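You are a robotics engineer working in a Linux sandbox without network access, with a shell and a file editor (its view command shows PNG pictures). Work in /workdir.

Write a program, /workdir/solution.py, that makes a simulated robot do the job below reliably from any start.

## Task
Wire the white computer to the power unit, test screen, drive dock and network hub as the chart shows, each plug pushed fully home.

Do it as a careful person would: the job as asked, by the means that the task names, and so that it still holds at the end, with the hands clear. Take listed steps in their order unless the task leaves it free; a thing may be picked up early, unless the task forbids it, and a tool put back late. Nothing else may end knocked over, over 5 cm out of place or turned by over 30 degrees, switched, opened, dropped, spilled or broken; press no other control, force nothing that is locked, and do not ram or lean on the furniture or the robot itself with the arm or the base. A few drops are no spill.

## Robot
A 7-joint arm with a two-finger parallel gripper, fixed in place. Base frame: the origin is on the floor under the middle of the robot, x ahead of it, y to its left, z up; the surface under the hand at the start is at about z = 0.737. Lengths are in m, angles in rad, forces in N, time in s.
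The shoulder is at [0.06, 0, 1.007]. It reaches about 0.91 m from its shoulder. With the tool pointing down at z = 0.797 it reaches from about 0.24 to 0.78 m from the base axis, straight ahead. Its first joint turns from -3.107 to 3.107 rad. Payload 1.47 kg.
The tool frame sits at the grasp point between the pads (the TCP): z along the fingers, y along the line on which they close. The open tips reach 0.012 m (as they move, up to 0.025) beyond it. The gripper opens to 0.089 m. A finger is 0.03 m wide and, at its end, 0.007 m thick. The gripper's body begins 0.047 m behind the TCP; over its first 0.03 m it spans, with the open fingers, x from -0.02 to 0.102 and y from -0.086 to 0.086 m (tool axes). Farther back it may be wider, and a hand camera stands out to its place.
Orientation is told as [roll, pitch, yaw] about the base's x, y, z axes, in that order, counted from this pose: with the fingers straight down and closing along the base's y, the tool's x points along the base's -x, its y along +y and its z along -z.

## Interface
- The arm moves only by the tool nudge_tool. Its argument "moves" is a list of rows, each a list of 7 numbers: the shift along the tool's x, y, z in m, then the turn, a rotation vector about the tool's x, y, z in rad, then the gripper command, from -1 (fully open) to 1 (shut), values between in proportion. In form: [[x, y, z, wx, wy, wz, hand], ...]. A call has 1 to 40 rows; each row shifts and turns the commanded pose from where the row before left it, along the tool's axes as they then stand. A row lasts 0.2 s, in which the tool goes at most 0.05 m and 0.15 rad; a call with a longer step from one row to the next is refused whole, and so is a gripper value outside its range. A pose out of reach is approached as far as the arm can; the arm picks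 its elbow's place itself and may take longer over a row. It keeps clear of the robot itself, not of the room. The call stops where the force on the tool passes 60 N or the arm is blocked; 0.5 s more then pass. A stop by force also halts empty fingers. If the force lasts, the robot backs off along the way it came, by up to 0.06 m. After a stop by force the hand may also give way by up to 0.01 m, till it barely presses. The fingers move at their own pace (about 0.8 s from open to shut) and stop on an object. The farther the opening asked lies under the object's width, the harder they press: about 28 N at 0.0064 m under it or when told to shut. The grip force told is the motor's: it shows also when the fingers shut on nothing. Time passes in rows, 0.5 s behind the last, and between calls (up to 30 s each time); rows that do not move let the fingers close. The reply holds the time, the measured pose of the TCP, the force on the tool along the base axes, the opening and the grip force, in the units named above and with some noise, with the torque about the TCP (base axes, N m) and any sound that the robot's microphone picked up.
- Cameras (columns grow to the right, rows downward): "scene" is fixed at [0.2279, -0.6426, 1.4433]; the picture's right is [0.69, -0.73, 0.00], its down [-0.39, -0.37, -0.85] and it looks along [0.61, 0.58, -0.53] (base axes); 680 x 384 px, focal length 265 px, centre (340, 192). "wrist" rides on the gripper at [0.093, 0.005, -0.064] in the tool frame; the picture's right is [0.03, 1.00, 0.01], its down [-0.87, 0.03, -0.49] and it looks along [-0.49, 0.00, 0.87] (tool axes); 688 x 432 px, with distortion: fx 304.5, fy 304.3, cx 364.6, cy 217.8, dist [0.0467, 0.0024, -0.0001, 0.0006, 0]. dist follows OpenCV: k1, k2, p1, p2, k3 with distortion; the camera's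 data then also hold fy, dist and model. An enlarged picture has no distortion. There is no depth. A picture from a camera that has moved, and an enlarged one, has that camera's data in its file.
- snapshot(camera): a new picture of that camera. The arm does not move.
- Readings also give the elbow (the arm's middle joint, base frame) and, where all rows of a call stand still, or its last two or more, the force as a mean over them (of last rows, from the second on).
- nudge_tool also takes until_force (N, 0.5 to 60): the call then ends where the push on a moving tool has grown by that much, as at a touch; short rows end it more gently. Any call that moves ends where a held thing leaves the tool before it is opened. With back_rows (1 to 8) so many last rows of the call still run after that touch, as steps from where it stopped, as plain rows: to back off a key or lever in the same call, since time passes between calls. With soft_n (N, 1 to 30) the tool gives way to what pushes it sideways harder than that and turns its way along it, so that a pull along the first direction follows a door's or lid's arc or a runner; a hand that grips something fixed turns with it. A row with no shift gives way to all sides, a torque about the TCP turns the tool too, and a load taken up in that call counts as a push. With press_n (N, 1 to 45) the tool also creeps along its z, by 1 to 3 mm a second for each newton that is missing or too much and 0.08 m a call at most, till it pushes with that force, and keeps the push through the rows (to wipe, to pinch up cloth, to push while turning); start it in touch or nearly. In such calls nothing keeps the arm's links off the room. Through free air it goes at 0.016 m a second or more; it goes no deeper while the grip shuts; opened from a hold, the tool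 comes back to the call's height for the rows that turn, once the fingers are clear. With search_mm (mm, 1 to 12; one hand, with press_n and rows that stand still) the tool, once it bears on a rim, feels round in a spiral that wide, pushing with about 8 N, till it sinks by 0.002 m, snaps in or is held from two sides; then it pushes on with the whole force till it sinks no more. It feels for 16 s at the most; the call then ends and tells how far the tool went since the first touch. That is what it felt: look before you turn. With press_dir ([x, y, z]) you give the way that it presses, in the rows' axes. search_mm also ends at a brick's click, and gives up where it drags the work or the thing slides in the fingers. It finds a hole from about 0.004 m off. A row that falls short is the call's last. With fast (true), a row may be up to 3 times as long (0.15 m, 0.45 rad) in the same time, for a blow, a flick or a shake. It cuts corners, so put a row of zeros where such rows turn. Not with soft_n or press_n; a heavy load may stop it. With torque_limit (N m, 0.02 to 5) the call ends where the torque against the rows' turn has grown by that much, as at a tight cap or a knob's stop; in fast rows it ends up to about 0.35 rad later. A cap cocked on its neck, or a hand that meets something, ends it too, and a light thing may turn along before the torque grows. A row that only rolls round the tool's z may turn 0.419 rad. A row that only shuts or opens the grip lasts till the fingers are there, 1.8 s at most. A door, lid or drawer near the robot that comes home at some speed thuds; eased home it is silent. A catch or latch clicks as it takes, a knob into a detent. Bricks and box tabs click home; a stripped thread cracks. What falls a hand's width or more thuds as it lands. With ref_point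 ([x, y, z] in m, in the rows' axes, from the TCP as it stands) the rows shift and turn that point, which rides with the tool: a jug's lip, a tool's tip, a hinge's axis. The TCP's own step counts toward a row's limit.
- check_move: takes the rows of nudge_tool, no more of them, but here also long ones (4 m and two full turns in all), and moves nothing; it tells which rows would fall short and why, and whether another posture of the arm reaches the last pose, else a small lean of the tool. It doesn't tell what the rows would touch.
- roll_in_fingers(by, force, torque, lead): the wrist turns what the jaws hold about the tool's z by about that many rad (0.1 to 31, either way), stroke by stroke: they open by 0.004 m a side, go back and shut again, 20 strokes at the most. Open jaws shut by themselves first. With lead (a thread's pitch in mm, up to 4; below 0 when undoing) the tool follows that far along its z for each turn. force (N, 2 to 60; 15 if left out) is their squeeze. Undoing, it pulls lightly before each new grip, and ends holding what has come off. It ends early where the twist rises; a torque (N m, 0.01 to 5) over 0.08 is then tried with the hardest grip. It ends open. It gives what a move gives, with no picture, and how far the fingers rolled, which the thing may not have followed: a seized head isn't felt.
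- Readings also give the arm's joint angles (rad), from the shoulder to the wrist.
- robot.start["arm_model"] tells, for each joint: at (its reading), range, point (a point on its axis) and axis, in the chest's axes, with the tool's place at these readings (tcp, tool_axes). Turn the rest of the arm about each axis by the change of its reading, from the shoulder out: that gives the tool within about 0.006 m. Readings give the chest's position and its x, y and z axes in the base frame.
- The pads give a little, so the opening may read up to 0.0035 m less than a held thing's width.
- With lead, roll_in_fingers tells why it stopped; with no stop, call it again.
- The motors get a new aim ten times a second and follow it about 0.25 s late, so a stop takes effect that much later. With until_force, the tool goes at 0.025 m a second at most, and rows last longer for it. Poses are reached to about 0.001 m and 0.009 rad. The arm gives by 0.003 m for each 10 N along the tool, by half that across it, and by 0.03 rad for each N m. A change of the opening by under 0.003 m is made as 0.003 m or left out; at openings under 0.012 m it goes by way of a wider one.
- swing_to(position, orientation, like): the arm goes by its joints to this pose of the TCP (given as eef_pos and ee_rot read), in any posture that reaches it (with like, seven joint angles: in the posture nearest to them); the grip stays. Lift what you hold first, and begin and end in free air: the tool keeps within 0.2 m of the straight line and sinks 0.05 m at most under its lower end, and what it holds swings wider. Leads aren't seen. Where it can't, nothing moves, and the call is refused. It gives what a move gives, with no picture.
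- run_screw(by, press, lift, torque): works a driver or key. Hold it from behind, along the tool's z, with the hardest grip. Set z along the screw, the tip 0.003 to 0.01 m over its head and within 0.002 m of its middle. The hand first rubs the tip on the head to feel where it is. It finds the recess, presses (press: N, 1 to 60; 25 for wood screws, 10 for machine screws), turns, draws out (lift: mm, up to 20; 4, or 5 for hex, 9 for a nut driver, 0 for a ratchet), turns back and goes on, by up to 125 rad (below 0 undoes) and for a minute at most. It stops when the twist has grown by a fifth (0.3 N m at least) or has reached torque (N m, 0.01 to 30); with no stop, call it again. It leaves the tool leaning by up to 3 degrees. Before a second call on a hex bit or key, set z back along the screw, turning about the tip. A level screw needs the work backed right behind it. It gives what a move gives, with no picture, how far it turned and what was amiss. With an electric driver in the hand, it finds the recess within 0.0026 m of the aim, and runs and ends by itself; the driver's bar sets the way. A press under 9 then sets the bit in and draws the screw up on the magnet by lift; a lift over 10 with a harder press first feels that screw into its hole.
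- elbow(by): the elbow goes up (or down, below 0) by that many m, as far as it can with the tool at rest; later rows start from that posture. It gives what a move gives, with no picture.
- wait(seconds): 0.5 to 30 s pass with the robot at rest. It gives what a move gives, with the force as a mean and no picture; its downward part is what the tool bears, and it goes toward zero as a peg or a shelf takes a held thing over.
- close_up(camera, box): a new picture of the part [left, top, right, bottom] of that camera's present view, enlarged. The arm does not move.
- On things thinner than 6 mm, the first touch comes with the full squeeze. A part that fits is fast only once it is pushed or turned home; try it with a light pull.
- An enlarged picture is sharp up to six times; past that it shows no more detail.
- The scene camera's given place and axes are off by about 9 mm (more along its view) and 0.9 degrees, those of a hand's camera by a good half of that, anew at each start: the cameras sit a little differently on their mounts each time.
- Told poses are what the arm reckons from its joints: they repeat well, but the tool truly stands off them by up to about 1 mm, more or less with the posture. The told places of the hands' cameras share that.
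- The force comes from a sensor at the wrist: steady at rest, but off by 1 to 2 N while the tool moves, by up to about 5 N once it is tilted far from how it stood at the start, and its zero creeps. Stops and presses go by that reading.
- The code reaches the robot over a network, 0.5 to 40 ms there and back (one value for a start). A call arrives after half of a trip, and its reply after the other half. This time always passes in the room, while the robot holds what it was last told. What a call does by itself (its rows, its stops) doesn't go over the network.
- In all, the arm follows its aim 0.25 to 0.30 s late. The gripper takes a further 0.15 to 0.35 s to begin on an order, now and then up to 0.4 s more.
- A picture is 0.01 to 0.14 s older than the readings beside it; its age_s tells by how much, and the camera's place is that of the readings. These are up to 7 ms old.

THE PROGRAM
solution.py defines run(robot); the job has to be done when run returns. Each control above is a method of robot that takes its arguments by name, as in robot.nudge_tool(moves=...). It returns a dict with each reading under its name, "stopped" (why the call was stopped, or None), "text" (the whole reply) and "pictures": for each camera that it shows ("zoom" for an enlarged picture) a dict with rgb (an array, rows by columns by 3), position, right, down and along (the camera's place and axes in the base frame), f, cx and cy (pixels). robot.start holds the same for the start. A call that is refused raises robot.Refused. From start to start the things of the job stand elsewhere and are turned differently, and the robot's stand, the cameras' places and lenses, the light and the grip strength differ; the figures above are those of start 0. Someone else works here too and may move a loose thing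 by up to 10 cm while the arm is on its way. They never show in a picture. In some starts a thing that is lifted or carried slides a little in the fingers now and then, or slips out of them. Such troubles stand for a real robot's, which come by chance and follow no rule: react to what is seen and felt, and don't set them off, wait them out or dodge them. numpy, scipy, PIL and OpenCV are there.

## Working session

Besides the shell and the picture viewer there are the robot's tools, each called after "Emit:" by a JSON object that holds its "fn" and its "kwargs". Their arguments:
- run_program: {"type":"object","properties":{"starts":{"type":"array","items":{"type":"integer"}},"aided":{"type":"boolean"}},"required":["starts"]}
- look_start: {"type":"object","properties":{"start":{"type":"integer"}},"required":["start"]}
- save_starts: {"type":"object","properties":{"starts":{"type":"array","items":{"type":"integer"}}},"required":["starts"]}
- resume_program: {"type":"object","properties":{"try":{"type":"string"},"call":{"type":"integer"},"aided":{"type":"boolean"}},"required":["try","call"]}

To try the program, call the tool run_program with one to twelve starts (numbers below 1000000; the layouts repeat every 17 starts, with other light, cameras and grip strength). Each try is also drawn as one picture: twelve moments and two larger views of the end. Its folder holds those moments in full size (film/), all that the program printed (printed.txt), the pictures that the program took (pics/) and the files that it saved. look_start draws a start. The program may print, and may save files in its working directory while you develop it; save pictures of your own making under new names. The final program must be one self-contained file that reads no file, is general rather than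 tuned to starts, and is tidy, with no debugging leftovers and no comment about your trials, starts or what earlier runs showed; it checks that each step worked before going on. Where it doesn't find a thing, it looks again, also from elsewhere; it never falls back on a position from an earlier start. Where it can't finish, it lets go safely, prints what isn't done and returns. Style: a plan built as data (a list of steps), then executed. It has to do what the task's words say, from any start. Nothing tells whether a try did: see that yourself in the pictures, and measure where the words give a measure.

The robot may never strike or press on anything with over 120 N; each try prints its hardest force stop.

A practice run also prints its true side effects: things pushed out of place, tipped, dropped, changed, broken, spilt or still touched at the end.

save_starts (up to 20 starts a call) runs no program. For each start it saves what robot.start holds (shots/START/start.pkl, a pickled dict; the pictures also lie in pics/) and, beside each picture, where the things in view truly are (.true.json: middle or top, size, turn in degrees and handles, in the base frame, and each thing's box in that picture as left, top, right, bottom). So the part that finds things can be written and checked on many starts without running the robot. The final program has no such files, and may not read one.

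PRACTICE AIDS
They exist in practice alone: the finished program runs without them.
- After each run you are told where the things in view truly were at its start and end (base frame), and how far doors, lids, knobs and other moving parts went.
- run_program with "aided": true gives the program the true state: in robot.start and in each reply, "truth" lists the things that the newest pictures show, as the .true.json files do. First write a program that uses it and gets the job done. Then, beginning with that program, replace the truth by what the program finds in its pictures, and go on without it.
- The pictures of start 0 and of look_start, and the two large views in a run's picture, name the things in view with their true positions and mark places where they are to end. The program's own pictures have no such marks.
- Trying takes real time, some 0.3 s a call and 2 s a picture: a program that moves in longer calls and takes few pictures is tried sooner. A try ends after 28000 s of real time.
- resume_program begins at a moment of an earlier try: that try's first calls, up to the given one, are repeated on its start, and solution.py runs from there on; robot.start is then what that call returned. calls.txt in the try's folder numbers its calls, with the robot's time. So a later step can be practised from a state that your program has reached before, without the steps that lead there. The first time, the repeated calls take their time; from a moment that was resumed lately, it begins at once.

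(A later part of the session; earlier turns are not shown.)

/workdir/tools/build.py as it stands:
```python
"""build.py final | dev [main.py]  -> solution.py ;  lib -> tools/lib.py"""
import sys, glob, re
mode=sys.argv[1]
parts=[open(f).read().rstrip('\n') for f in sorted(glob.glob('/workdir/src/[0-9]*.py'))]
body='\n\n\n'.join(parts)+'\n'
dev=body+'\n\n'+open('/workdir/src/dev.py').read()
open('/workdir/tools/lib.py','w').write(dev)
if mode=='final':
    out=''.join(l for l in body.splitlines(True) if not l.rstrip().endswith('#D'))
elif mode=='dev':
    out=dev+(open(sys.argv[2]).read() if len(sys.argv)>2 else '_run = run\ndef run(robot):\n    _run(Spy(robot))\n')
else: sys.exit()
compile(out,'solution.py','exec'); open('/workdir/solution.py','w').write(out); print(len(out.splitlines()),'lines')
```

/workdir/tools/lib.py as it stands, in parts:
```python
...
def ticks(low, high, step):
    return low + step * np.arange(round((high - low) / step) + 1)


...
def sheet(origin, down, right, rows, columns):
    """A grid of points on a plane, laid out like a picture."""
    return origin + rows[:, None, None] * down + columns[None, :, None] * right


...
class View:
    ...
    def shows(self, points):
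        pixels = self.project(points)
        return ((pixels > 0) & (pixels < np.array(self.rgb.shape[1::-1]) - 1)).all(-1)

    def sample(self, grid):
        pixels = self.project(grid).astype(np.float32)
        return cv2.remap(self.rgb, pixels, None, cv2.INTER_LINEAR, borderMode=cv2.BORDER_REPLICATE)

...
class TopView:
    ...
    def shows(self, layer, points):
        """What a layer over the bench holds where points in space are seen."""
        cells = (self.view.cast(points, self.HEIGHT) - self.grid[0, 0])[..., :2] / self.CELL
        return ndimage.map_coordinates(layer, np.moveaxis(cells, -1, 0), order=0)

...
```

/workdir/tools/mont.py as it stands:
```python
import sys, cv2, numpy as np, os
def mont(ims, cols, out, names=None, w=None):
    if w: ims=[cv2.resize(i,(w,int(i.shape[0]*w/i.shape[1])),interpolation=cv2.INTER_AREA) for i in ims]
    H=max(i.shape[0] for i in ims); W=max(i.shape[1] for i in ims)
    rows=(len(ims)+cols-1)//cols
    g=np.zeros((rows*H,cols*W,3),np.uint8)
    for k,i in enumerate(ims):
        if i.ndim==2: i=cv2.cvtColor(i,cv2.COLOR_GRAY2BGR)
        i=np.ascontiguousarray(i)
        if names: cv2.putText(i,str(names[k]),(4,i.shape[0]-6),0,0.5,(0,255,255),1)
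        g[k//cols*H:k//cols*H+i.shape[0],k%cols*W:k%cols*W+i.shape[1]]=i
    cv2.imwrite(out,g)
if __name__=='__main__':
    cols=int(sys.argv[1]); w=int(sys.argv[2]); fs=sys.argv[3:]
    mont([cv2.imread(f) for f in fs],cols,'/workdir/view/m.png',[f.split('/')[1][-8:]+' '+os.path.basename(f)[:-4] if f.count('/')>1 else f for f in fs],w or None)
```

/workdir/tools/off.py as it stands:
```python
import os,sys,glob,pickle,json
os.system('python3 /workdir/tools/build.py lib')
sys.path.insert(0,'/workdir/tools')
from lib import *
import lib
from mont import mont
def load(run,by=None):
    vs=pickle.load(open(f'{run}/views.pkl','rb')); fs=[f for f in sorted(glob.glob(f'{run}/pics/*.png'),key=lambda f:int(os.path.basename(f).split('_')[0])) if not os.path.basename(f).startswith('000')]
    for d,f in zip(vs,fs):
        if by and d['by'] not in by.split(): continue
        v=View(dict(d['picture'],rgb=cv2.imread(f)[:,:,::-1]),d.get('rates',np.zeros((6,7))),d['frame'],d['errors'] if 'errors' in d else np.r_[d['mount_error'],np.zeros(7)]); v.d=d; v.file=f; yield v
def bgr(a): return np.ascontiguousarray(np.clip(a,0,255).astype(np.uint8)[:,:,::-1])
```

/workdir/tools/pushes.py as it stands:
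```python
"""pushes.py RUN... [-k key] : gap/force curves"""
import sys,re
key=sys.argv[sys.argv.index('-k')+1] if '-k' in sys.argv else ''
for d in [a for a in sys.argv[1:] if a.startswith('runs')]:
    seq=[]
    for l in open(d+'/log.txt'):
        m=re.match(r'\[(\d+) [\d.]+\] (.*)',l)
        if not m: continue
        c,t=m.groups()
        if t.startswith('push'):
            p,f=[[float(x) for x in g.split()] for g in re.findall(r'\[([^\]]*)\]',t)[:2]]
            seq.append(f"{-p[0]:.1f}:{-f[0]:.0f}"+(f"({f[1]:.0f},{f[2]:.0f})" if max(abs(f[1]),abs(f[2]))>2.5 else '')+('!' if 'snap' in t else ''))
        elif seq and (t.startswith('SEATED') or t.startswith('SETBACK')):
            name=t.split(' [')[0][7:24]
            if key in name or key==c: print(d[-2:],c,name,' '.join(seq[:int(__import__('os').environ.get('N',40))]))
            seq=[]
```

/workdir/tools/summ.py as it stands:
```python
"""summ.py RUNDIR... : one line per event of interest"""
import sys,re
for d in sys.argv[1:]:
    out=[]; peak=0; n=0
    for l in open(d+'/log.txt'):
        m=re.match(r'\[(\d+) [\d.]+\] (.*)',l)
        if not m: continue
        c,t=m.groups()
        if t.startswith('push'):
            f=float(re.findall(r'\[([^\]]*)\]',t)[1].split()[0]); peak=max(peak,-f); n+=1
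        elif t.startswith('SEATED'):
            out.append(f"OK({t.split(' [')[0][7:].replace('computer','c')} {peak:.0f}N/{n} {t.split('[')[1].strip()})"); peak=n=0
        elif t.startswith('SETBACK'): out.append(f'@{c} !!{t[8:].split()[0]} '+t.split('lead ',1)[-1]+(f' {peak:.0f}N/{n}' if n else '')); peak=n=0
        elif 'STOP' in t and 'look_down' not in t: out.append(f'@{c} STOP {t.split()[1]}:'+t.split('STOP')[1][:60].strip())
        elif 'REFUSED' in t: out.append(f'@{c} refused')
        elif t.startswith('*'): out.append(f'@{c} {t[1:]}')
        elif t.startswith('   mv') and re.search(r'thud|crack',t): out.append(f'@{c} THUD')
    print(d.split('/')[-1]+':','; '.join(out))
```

Emit:
{"fn": "run_program", "kwargs": {"starts": [0,3,4,9,11,12], "aided": true}}

```text
start 0: the program ran to its end; ended at 709 s after 498 calls; force stops 1, the hardest at 93 N; side effects: none; picture: runs/015_start0/film.png
truly, at the start (base frame, m): black lead middle [0.476, 0.214, 0.74]; black plug middle [0.589, 0.364, 0.743], turned -45.0 degrees; black plug middle [0.443, 0.024, 0.743], turned -175.0 degrees; yellow lead middle [0.597, 0.097, 0.74]; yellow plug middle [0.649, 0.278, 0.744], turned -32.0 degrees; yellow plug middle [0.569, -0.096, 0.743], turned 165.0 degrees; white lead middle [0.621, 0.245, 0.74]; white plug middle [0.61, 0.409, 0.742], turned 4.0 degrees; white plug middle [0.634, 0.081, 0.742], turned -175.0 degrees; blue lead middle [0.577, 0.085, 0.74]; blue plug middle [0.562, 0.239, 0.742], turned 23.0 degrees; blue plug middle [0.511, -0.046, 0.742], turned 127.0 degrees
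truly, at the end (base frame, m): black lead middle [0.618, 0.368, 0.754]; black plug middle [0.73, 0.462, 0.773], turned -98.0 degrees; black plug middle [0.686, 0.239, 0.773], turned -101.0 degrees; yellow lead middle [0.542, -0.026, 0.757]; yellow plug middle [0.651, 0.058, 0.773], turned -101.0 degrees; yellow plug middle [0.609, -0.151, 0.773], turned -101.0 degrees; white lead middle [0.582, 0.267, 0.752]; white plug middle [0.706, 0.345, 0.773], turned -100.0 degrees; white plug middle [0.514, 0.125, 0.742], turned 177.0 degrees; blue lead middle [0.524, 0.109, 0.756]; blue plug middle [0.658, 0.104, 0.773], turned -101.0 degrees; blue plug middle [0.456, 0.001, 0.742], turned 170.0 degrees
6

start 3: the program ran to its end; ended at 824 s after 589 calls; force stops 0; side effects: none; picture: runs/015_start3/film.png
truly, at the start (base frame, m): black lead middle [0.551, 0.27, 0.739]; black plug middle [0.465, 0.441, 0.742], turned 52.0 degrees; black plug middle [0.552, 0.08, 0.742], turned 164.0 degrees; yellow lead middle [0.5, 0.178, 0.739]; yellow plug middle [0.464, 0.363, 0.742], turned 30.0 degrees; yellow plug middle [0.438, 0.007, 0.742], turned 141.0 degrees; white lead middle [0.515, 0.428, 0.74]; white plug middle [0.496, 0.59, 0.741], turned 13.0 degrees; white plug middle [0.535, 0.265, 0.742], turned -172.0 degrees; blue lead middle [0.605, 0.14, 0.739]; blue plug middle [0.587, 0.299, 0.741], turned 10.0 degrees; blue plug middle [0.604, -0.018, 0.741], turned 176.0 degrees; cream top shell middle [0.483, -0.365, 0.741], turned -116.0 degrees; blue circuit board middle [0.661, -0.307, 0.756], turned -117.0 degrees; rib rest middle [0.66, -0.31, 0.741], turned -117.0 degrees
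truly, at the end (base frame, m): black lead middle [0.548, 0.445, 0.752]; black plug middle [0.646, 0.558, 0.771], turned -90.0 degrees; black plug middle [0.635, 0.332, 0.771], turned -94.0 degrees; yellow lead middle [0.527, 0.048, 0.756]; yellow plug middle [0.626, 0.147, 0.772], turned -92.0 degrees; yellow plug middle [0.616, -0.065, 0.772], turned -94.0 degrees; white lead middle [0.557, 0.374, 0.761]; white plug middle [0.641, 0.439, 0.772], turned -93.0 degrees; white plug middle [0.632, 0.287, 0.771], turned -92.0 degrees; blue lead middle [0.372, 0.028, 0.702]; blue plug middle [0.32, 0.008, 0.57], turned -133.0 degrees; blue plug middle [0.498, 0.06, 0.746], turned 102.0 degrees
6

start 4: the program ran to its end; ended at 654 s after 473 calls; force stops 0; side effects: none; picture: runs/015_start4/film.png
truly, at the start (base frame, m): black lead middle [0.335, 0.311, 0.731]; black plug middle [0.417, 0.43, 0.737], turned -91.0 degrees; black plug middle [0.367, 0.125, 0.737], turned -163.0 degrees; yellow lead middle [0.331, -0.035, 0.728]; yellow plug middle [0.411, 0.121, 0.738], turned -52.0 degrees; yellow plug middle [0.381, -0.205, 0.738], turned -128.0 degrees; white lead middle [0.442, 0.15, 0.734]; white plug middle [0.42, 0.312, 0.737], turned 10.0 degrees; white plug middle [0.447, -0.012, 0.737], turned 175.0 degrees; blue lead middle [0.529, 0.08, 0.734]; blue plug middle [0.514, 0.235, 0.736], turned 24.0 degrees; blue plug middle [0.52, -0.073, 0.736], turned 152.0 degrees; contact cleaner can middle [0.787, 0.419, 0.819], turned 116.0 degrees; scrap tray middle [0.602, 0.619, 0.744], turned -129.0 degrees
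truly, at the end (base frame, m): black lead middle [0.51, 0.346, 0.749]; black plug middle [0.601, 0.454, 0.767], turned -90.0 degrees; black plug middle [0.599, 0.226, 0.767], turned -91.0 degrees; yellow lead middle [0.507, -0.056, 0.751]; yellow plug middle [0.599, 0.042, 0.767], turned -90.0 degrees; yellow plug middle [0.597, -0.171, 0.767], turned -91.0 degrees; white lead middle [0.52, 0.27, 0.768]; white plug middle [0.6, 0.334, 0.767], turned -91.0 degrees; white plug middle [0.599, 0.182, 0.767], turned -90.0 degrees; blue lead middle [0.517, 0.024, 0.751]; blue plug middle [0.598, 0.088, 0.767], turned -90.0 degrees; blue plug middle [0.597, -0.047, 0.767], turned -91.0 degrees
8

start 9: the program ran to its end; ended at 573 s after 414 calls; force stops 0; side effects: none; picture: runs/015_start9/film.png
truly, at the start (base frame, m): black lead middle [0.464, 0.204, 0.747]; black plug middle [0.506, 0.393, 0.748], turned -23.0 degrees; black plug middle [0.471, 0.006, 0.748], turned -175.0 degrees; yellow lead middle [0.451, 0.016, 0.745]; yellow plug middle [0.514, 0.197, 0.749], turned -4.0 degrees; yellow plug middle [0.412, -0.176, 0.749], turned 176.0 degrees; white lead middle [0.567, 0.234, 0.745]; white plug middle [0.561, 0.396, 0.748], turned 2.0 degrees; white plug middle [0.542, 0.081, 0.748], turned 154.0 degrees; blue lead middle [0.583, -0.002, 0.745]; blue plug middle [0.647, 0.136, 0.747], turned -7.0 degrees; blue plug middle [0.477, -0.108, 0.747], turned 135.0 degrees
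truly, at the end (base frame, m): black lead middle [0.603, 0.328, 0.76]; black plug middle [0.717, 0.413, 0.778], turned -104.0 degrees; black plug middle [0.662, 0.192, 0.778], turned -105.0 degrees; yellow lead middle [0.509, -0.059, 0.762]; yellow plug middle [0.619, 0.012, 0.778], turned -104.0 degrees; yellow plug middle [0.568, -0.194, 0.778], turned -105.0 degrees; white lead middle [0.591, 0.251, 0.768]; white plug middle [0.688, 0.296, 0.778], turned -104.0 degrees; white plug middle [0.651, 0.149, 0.778], turned -105.0 degrees; blue lead middle [0.54, 0.024, 0.764]; blue plug middle [0.628, 0.057, 0.778], turned -104.0 degrees; blue plug middle [0.596, -0.074, 0.778], turned -105.0 degrees
8

start 11: the program ran to its end; ended at 622 s after 449 calls; force stops 0; side effects: none; picture: runs/015_start11/film.png
truly, at the start (base frame, m): black lead middle [0.433, 0.282, 0.748]; black plug middle [0.403, 0.479, 0.751], turned 9.0 degrees; black plug middle [0.464, 0.084, 0.751], turned -171.0 degrees; yellow lead middle [0.417, 0.16, 0.748]; yellow plug middle [0.384, 0.35, 0.751], turned 21.0 degrees; yellow plug middle [0.376, -0.025, 0.751], turned 155.0 degrees; white lead middle [0.53, 0.276, 0.748]; white plug middle [0.508, 0.439, 0.75], turned 3.0 degrees; white plug middle [0.54, 0.113, 0.75], turned -179.0 degrees; blue lead middle [0.517, 0.043, 0.747]; blue plug middle [0.492, 0.194, 0.75], turned 23.0 degrees; blue plug middle [0.457, -0.088, 0.75], turned 135.0 degrees
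truly, at the end (base frame, m): black lead middle [0.478, 0.374, 0.764]; black plug middle [0.568, 0.483, 0.78], turned -89.0 degrees; black plug middle [0.569, 0.256, 0.78], turned -90.0 degrees; yellow lead middle [0.482, -0.03, 0.767]; yellow plug middle [0.574, 0.071, 0.781], turned -90.0 degrees; yellow plug middle [0.575, -0.142, 0.781], turned -90.0 degrees; white lead middle [0.443, 0.308, 0.755]; white plug middle [0.569, 0.363, 0.78], turned -89.0 degrees; white plug middle [0.398, 0.167, 0.75], turned -174.0 degrees; blue lead middle [0.49, 0.055, 0.768]; blue plug middle [0.571, 0.117, 0.78], turned -90.0 degrees; blue plug middle [0.572, -0.018, 0.78], turned -90.0 degrees
7

start 12: the program ran to its end; ended at 616 s after 437 calls; force stops 0; side effects: none; picture: runs/015_start12/film.png
truly, at the start (base frame, m): black lead middle [0.387, 0.296, 0.74]; black plug middle [0.402, 0.489, 0.743], turned -17.0 degrees; black plug middle [0.396, 0.097, 0.743], turned 179.0 degrees; yellow lead middle [0.392, 0.232, 0.744]; yellow plug middle [0.41, 0.419, 0.744], turned -19.0 degrees; yellow plug middle [0.438, 0.044, 0.744], turned -161.0 degrees; white lead middle [0.503, 0.306, 0.74]; white plug middle [0.511, 0.47, 0.743], turned -4.0 degrees; white plug middle [0.512, 0.144, 0.743], turned -160.0 degrees; blue lead middle [0.48, 0.125, 0.74]; blue plug middle [0.456, 0.282, 0.742], turned 9.0 degrees; blue plug middle [0.5, -0.033, 0.742], turned -176.0 degrees
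truly, at the end (base frame, m): black lead middle [0.518, 0.419, 0.755]; black plug middle [0.614, 0.521, 0.773], turned -93.0 degrees; black plug middle [0.599, 0.294, 0.773], turned -95.0 degrees; yellow lead middle [0.492, 0.015, 0.761]; yellow plug middle [0.59, 0.109, 0.774], turned -92.0 degrees; yellow plug middle [0.577, -0.103, 0.773], turned -94.0 degrees; white lead middle [0.523, 0.343, 0.764]; white plug middle [0.606, 0.401, 0.774], turned -93.0 degrees; white plug middle [0.597, 0.249, 0.773], turned -94.0 degrees; blue lead middle [0.506, 0.098, 0.762]; blue plug middle [0.59, 0.156, 0.774], turned -93.0 degrees; blue plug middle [0.583, 0.02, 0.773], turned -94.0 degrees
8
```

```bash
cd /workdir && python3 tools/summ.py runs/015_*
```

```text
015_start0: OK(power 19 V 20N/12 -0.4); OK(c 19 V 21N/12 -0.2); @113 crowded; @117 no room; @120 drag whi 4 [-0.108  0.191] [-0.12 -0.02]; @137 no room; @138 drag whi 3 [-0.056  0.044] [-0.14 -0.06]; @154 crowded; @158 crowded; @160 drag whi 3 [-0.14  0.22] [-0.08 -0.02]; @163 !!white the fingers did not close on the right thing; @168 STOP rise:None; @176 crowded; @180 crowded; @182 drag whi 3 [-0.138  0.222] [-0.08 -0.04]; @185 !!white the fingers did not close on the right thing; @190 STOP rise:None; @203 drag whi 3 [-0.138  0.226] [-0.08 -0.06]; @207 STOP draw_out:stopped in row 5: the force on the tool changed by as much; @211 STOP rise:None; @212 STOP rise:None; @220 crowded; @224 crowded; @225 drag whi 8 [-0.155  0.156] [-0.08 -0.1 ]; OK(screen VIDEO 15N/10 -0.4); @281 crowded; @282 drag whi 16 [-0.139  0.128] [0.   0.04]; @284 STOP close_on:stopped in row 7: the force on the tool changed by as much; @284 !!white the fingers met something on their way down; OK(dock USB 13N/8 -0.1); @331 covered; @332 drag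 blu 12 [-0.135 -0.065] [-0.02 -0.18]; @340 STOP rise:stopped in row 4: the force on the tool passed its limit at; @341 STOP rise:stopped in row 4: the held thing left the tool; the command; OK(c USB 2 20N/10 -0.1); OK(hub B 18N/10 0.3); @425 crowded; @426 drag yel 11 [-0.138 -0.1  ] [-0.02 -0.16]; OK(c NET 21N/12 0.0); @489 LOST dock USB None; @494 STOP rise:None
015_start11: OK(power 19 V 16N/11 0.1); @73 crowded; @74 drag bla 4 [-0.146  0.061] [0.02 0.12]; OK(c 19 V 18N/10 0.7); OK(screen VIDEO 17N/10 -0.3); @165 crowded; @166 drag whi 9 [-0.081  0.048] [-0.12  0.1 ]; @168 STOP close_on:stopped in row 7: the force on the tool changed by as much; @168 !!white the fingers met something on their way down; @179 crowded; @180 drag whi 9 [-0.081  0.047] [-0.12  0.1 ]; @183 !!white the fingers did not close on the right thing; @198 drag whi 5 [-0.084  0.005] [-0.08  0.14]; @215 crowded; @216 drag whi 11 [-0.182  0.187] [0.02 0.04]; @232 crowded; @233 drag whi 8 [-0.19   0.202] [ 0.1  -0.18]; @236 !!white the fingers did not close on the right thing; @250 crowded; @251 drag whi 6 [-0.206  0.182] [ 0.08 -0.16]; @267 crowded; @268 drag whi 3 [-0.122  0.009] [-0.08  0.04]; OK(dock USB 14N/8 -0.0); OK(c USB 2 17N/8 -0.2); OK(hub B 15N/11 -0.5); OK(c NET 16N/10 -0.5)
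015_start12: OK(power 19 V 15N/11 -0.5); @72 crowded; @73 drag bla 7 [-0.188  0.09 ] [0.04 0.14]; @77 STOP draw_out:None; @81 STOP rise:None; @82 STOP rise:None; OK(c 19 V 18N/10 0.6); @128 crowded; OK(c VIDEO 18N/10 -0.3); @171 covered; @172 drag whi 8 [-0.158  0.201] [-0.04 -0.14]; @188 crowded; @189 drag whi 13 [-0.197  0.043] [ 0.04 -0.02]; @205 crowded; @206 drag whi 3 [-0.21   0.089] [0.06 0.12]; @223 crowded; @224 drag whi 3 [-0.17  0.2 ] [-0.02 -0.06]; OK(screen VIDEO 9N/7 0.5); OK(dock USB 12N/8 -0.2); OK(c USB 2 12N/7 1.0); OK(hub B 10N/8 0.2); OK(c NET 4N/7 -0.2)
015_start3: OK(power 19 V 14N/9 0.6); OK(c 19 V 15N/9 -0.1); @120 drag whi 14 [-0.129  0.318] [-0.04  0.02]; @137 crowded; @138 drag whi 3 [-0.143  0.228] [-0.08 -0.06]; @142 STOP draw_out:stopped in row 5: the force on the tool changed by as much; OK(c VIDEO 17N/9 -0.4); @209 covered; @210 drag whi 11 [-0.14   0.184] [-0.04 -0.16]; @214 STOP draw_out:stopped in row 6: the force on the tool changed by as much; @226 covered; @227 drag whi 4 [-0.123  0.228] [-0.12 -0.08]; @263 rim; @288 STOP push:stopped in row 3: the arm was blocked; the commanded pose i; @290 stuck 0.0018; @317 STOP push:stopped in row 4: the arm was blocked (hand on something ou; @321 pressed screen VIDEO 0.0011; OK(screen VIDEO 46N/45 -0.4); @332 no room; @336 covered; @337 drag blu 17 [-0.034 -0.075] [-0.18 -0.24]; @354 on side; @358 on side; @359 drag blu 4 [-0.119 -0.346] [0.   0.16]; @376 on side; @380 on side; @381 drag blu 3 [-0.213 -0.225] [0.02 0.1 ]; @398 on side; @402 no plug; @403 drag blu 3 [-0.111 -0.161] [ 0.02 -0.08]; @419 on side; @423 no plug; @424 drag blu 3 [-0.106 -0.232] [-0.02  0.04]; @440 on side; @444 no plug; @445 drag blu 4 [-0.141 -0.197] [ 0.02 -0.08]; @461 on side; @465 no plug; @466 drag blu 5 [-0.138 -0.268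] [-0.02 -0.06]; @482 on side; @486 on side; @487 drag blu 3 [-0.139 -0.335] [0.   0.12]; OK(hub B 12N/9 -0.4); OK(c NET 9N/7 0.2)
015_start4: OK(power 19 V 20N/12 0.3); OK(c 19 V 20N/11 0.2); OK(screen VIDEO 18N/9 -0.3); @149 crowded; @150 drag whi 4 [-0.163  0.015] [-0.04  0.08]; @172 !!white the fingers did not close on the right thing; @214 stuck 0.0036; @217 !!white the plug is not home 19N/12; @229 drag whi 4 [-0.074  0.057] [-0.12  0.02]; @245 on side; @246 drag whi 8 [-0.203  0.129] [0.02 0.12]; OK(c VIDEO 18N/10 -0.3); OK(dock USB 18N/9 0.2); @332 refused; OK(c USB 2 20N/9 -0.2); OK(hub B 17N/11 -0.0); OK(c NET 18N/10 0.1)
015_start9: OK(power 19 V 20N/12 -0.0); @73 crowded; @74 drag bla 10 [-0.162  0.105] [-0.06  0.14]; @82 STOP rise:None; @83 STOP rise:None; OK(c 19 V 15N/9 -0.4); @128 crowded; OK(c VIDEO 18N/9 -0.0); OK(screen VIDEO 21N/11 -0.1); OK(dock USB 17N/9 -0.5); @247 covered; @248 drag blu 4 [-0.097  0.004] [-0.02 -0.06]; @265 crowded; @266 drag blu 3 [-0.145  0.003] [ 0.  -0.1]; OK(c USB 2 18N/8 0.4); OK(hub B 15N/9 -0.5); OK(c NET 20N/11 0.4)
```

```bash
cd /workdir && cat > tools/tops.py <<'E'
"""tops.py COLS WIDTH run[:call,...|all|a-b]... -> view/m.png of rectified surveys (default: the last). env YR=lo,hi crops"""
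from off import *
ims=[];names=[]
lo,hi=map(float,os.environ.get('YR','-.43,.43').split(','))
for a in sys.argv[3:]:
    run,_,idx=a.partition(':'); vs=list(load(run,'survey')); pairs=list(zip(vs[::2],vs[1::2]))
    if idx=='all': sel=range(len(pairs))
    elif '-' in idx: f,t=map(int,idx.split('-')); sel=[k for k,p in enumerate(pairs) if f<=p[0].d['call']<=t]
    elif idx: sel=[max(k for k,p in enumerate(pairs) if p[0].d['call']<=int(x)) for x in idx.split(',')]
    else: sel=[-1]
    for i in sel:
        g=sheet(0.004*Z,-X,-Y,ticks(-.015,.275,.001),ticks(-hi,-lo,.001)); out=np.zeros(g.shape)
        for v in pairs[i]: m=v.shows(g); out[m]=v.sample(g)[m]
        ims.append(bgr(out)); names.append(run.split('start')[-1]+f" @{v.d['call']}")
mont(ims,int(sys.argv[1]),'/workdir/view/m.png',names,w=int(sys.argv[2]))
E
YR=-.12,.38 tools/py tools/tops.py 4 440 runs/015_start0:20-300 runs/015_start11:20-280
```

```text
(no output)
```

View /workdir/view/m.png

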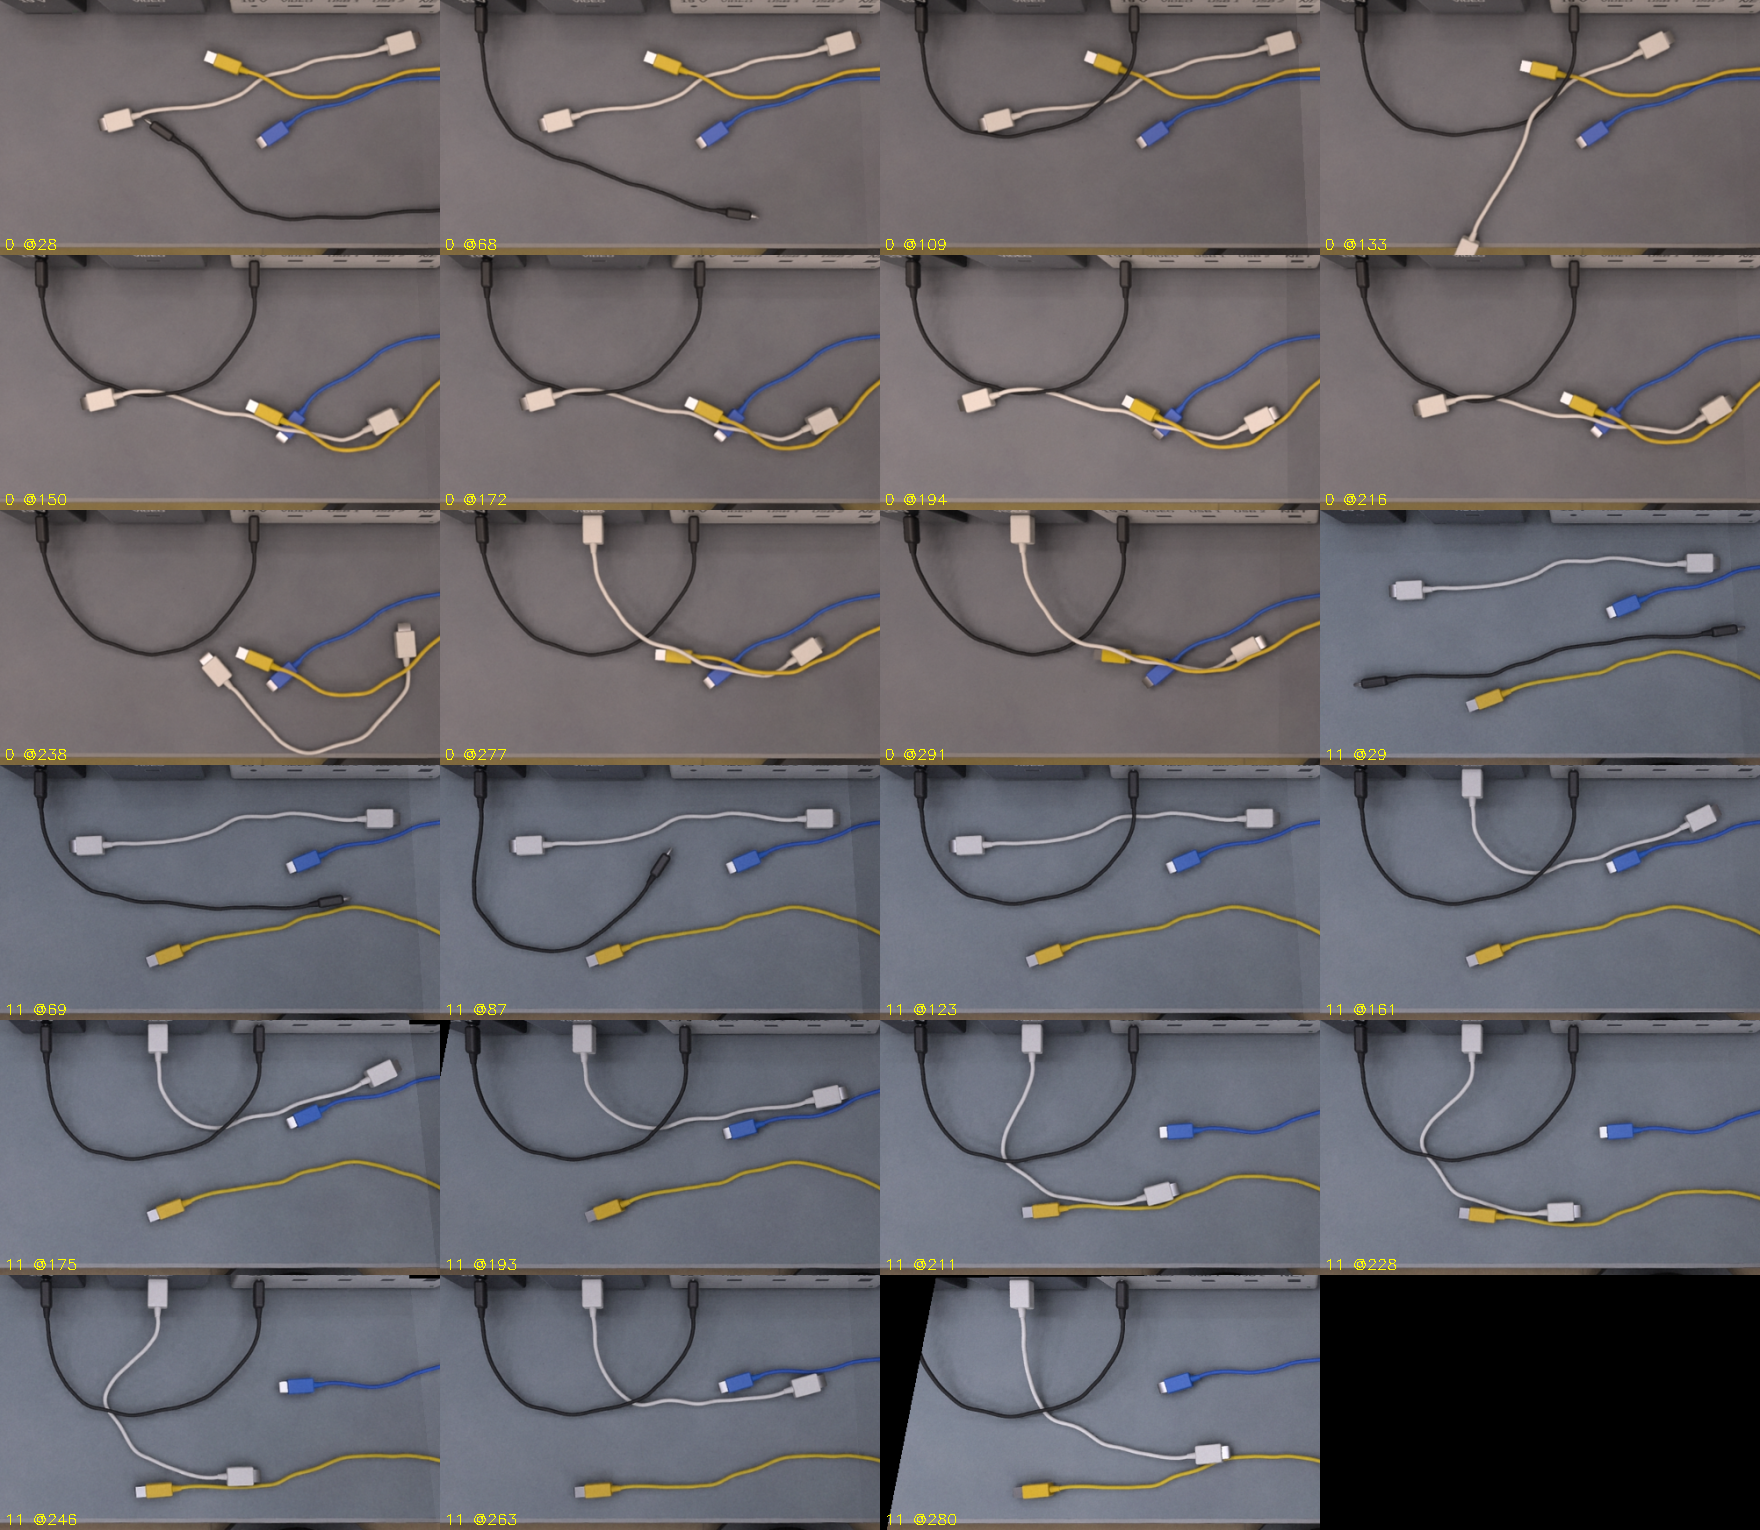

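```bash
cd /workdir && W=230 tools/lg runs/015_start0 332 343 zzz; echo; W=200 tools/lg runs/015_start0 163 169 zzz;  echo; tools/lg runs/015_start4 166 217 ' mv \|push'; python3 tools/pushes.py runs/015_start4 -k 217; python3 tools/pushes.py runs/015_start3 -k screen;  tools/lg runs/015_start3 240 262 ' mv \|push'
```

```text
332 *drag blu 12 [-.135 -.065] [-.02 -.18]
333 mv draw_out [-.1334 -.0711 .0533 -1.1597 .2997 .0024] err [-1.3 -. -.6] F [-.3 -.1 -1.1] w .0202 q [-.2 .4 .6 2.1 -.7 .8 2.2] 
334 mv close_on [-.1315 -.0713 .0288 -1.1577 .2979 .0024] err [.6 -.3 -.1] F [-.3 -.5 -.3] w .0202 q [-.2 .5 .5 2.1 -.8 .8 2.2] 
335 mv grip [-.1317 -.0718 .0288 -1.1591 .3019 -.0024] err [.4 -.8 -.1] F [-.3 -.5 -.6] w .0032 q [-.2 .5 .5 2.1 -.8 .8 2.2] 
336 mv draw_out [-.15 -.2506 .0338 -1.1542 .3014 .0018] err [2.1 .4 1.8] F [1.6 2. -.8] w .0032 q [-.5 .3 .4 2.4 -.8 .5 2.] 
337 mv grip [-.1506 -.2514 .0327 -1.1542 .3014 .0018] err [1.5 -.4 .7] F [.6 .5 -.9] w .0133 q [-.5 .3 .4 2.4 -.8 .5 2.] 
338 mv let_go [-.1539 -.2443 .0811 -1.1541 .3011 .002] err [1.1 -.1 .3] F [.6 .8 -1.5] w .0137 q [-.5 .1 .5 2.4 -.6 .6 1.8] 
339 mv rise [-.1509 -.2399 .1192 -1.1405 .2969 .004] err [4.1 4.3 -.8] F [8.5 6.5 -8.1] w .014 q [-.5 . .5 2.4 -.5 .7 1.7] 
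340 mv rise [-.149 -.2251 .1522 -1.0954 .2257 -.0074] err [21. 19.2 -127.8] F [10.1 5.7 -12.7] w .0144 q [-.5 -.1 .5 2.4 -.3 .8 1.5] STOP stopped in row 4: the force on the tool passed its limit at 93 N (the 
341 mv rise [-.168 -.18 .2632 -.727 .2982 -.0046] err [32. -80. -186.8] F [-.7 -.5 -.6] w .0119 q [-.4 -.3 .4 2.3 -.1 1. 1.1] STOP stopped in row 4: the held thing left the tool; the commanded pose is pop
343 mv swing [-.1996 -.1 .4496 -.0389 .3753 .0007] err [.4 -. -.4] F [-.3 -.4 -1.] w .0119 q [.3 -.4 . 1.9 -.2 1.3 .6] 

163 mv grip [-.1396 .2128 .0294 -1.5632 .3001 -.003] err [.4 -.7 .5] F [-.7 -.4 -.2] w .0061 q [.4 1.2 .6 .8 -.7 1.5 2.7] 
163 SETBACK white video lead the fingers did not close on the right thing
164 mv set_down [-.1394 .2127 .0311 -1.5626 .3001 -.0011] err [.6 -.8 .2] F [-.7 -.5 -.4] w .0058 q [.4 1.2 .6 .8 -.7 1.5 2.7] 
165 mv grip [-.1396 .2129 .0311 -1.5626 .3001 -.0011] err [.4 -.6 .2] F [-.4 -.4 -.5] w .0155 q [.4 1.2 .6 .8 -.7 1.5 2.7] 
166 mv let_go [-.1398 .2204 .0802 -1.5631 .3 -.003] err [.3 -.4 .4] F [-.5 -.3 -.5] w .0155 q [.5 1.2 .6 .7 -.7 1.6 2.6] 
167 mv rise [-.1401 .2203 .1209 -1.5624 .2979 -.0011] err [-.1 -.5 .9] F [-.4 -.1 -.1] w .0155 q [.5 1.2 .6 .6 -.7 1.7 2.6] 
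168 mv rise [-.1696 .2193 .2694 -1.556 .2048 .0098] err [.4 -1.6 -10.6] F [-.2 -.6 -.4] w .0155 q [.6 1. .4 .4 -.5 1.9 2.5] STOP None 
169 mv rise [-.1991 .1989 .449 -.0361 .3779 .0013] err [.9 -1.1 -1.] F [.3 -.5 -.7] w .0155 q [.9 .4 -.1 1. -.3 1.6 1.] 

167 inspect [-.2087 .0372 .0103 -1.5462 .0249 .2653] .8533 -.0 TRUE[-.3 -.5 -.7] -1 91
167 inspect [-.2086 .0349 .0088 -1.5473 -.0075 1.6171] .75 .003 TRUE[-2.6 -.5 .8] -1 91
170 hover [-.0003 .0001 -. .002 -.0015 -.0005] .875
172 SETBACK white video lead the fingers did not close on the right thing
182 loose [(np.float32(1.18), ([-.208, .032, -1.44]))]
186 inspect [-.2087 .0351 .0077 -1.5116 .0081 .0962] .9835 -.0 TRUE[-.4 -.4 1.9] 0 90
186 inspect [-.2082 .0326 .0076 -1.5134 -.0176 1.6084] .7727 .003 TRUE[-2.9 -.8 1.9] 0 90
189 hover [.0001 .0002 -. -.0001 -.0006 .0855] .9278
192 regard [3.5 .3 .] [-.1053 -.002 .0001] .5106 TRUE[4.4 -.8 -2.1] 3 90
199 regard [4.9 -.8 .] [-.1147 -.3793 -.0013] .6702 TRUE[-.2 .1 -2.9] 3 89
214 gap computer VIDEO [-3.6 -.5 -.] .6667 TRUE[.2 -1.4 -11.5] 1 144
214 *stuck .0036
217 gap computer VIDEO [. . .] .0 TRUE[-9.7 -10.5 -27.5] -10 102
217 SETBACK white video lead the plug is not home
t4 217  white video lead 8.9:2 8.8:6 8.4:8 8.1:10 7.6:13 7.1:15 6.4:15(-1,-4) 4.7:16(-0,-4) 2.9:16(-1,-5) 0.9:16(-0,-4) -1.2:17(-0,-3) -2.9:19
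t3 322 screen VIDEO 8.3:2 8.2:6 8.2:8 8.1:12 7.6:1 6.6:3 6.1:6 5.8:9 5.9:10 5.1:12 4.8:13 4.7:15 4.5:17 4.4:19 4.2:21 3.7:23 3.5:26 3.4:28 1.5:28 1.4:31 1.3:35 1.1:36 1.2:39 1.2:40 1.1:43 0.8:46 1.2:2 1.0:5 0.8:8 -0.4:9 -0.6:12(-3,1) -0.7:15(-3,1) -0.7:16 -0.9:19 -0.9:19 -0.9:22 -0.9:25 -0.9:26 -1.0:29 -0.9:32
240 loose [(np.float32(1.16), ([-.23 , .206, 1.44]))]
244 inspect [-.2287 .2042 .0056 1.3589 -.0065 .0217] 1.0 .0001 TRUE[-.1 .7 -.4] 0 90
244 inspect [-.2283 .2064 .0046 1.3566 -.0229 1.5713] .7786 .0035 TRUE[-2.3 .8 .6] 0 90
247 hover [-.0002 .0005 . . .0001 -.0003] 1.0
250 regard [.1 .4 .] [.0033 .1343 -.0005] .8421 TRUE[.3 .3 -.4] 0 90
257 regard [-.1 .4 .] [.0042 .0006 -.] .8211 TRUE[. .7 -.] -0 82
```

```bash
cd /workdir && cat > tools/crops.py <<'E'
"""crops.py COLS W run:a-b[:by] ... -> view/m.png of the program's close pictures"""
from off import *
ims=[];names=[]
for a in sys.argv[3:]:
    run,rng,*by=a.split(':'); f,t=map(int,rng.split('-'))
    for v in load(run,by[0].replace(',',' ') if by else None):
        if f<=v.d['call']<=t and v.d['by']!='survey':
            ims.append(bgr(v.rgb[:,80:-80])); names.append(f"{run.split('start')[-1]} {v.d['call']} {v.d['by']}")
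mont(ims,int(sys.argv[1]),'/workdir/view/m.png',names,w=int(sys.argv[2]))
E
tools/py tools/crops.py 6 290 runs/015_start4:165-246 runs/015_start3:240-325 runs/015_start3:334-337
```

```text
(no output)
```

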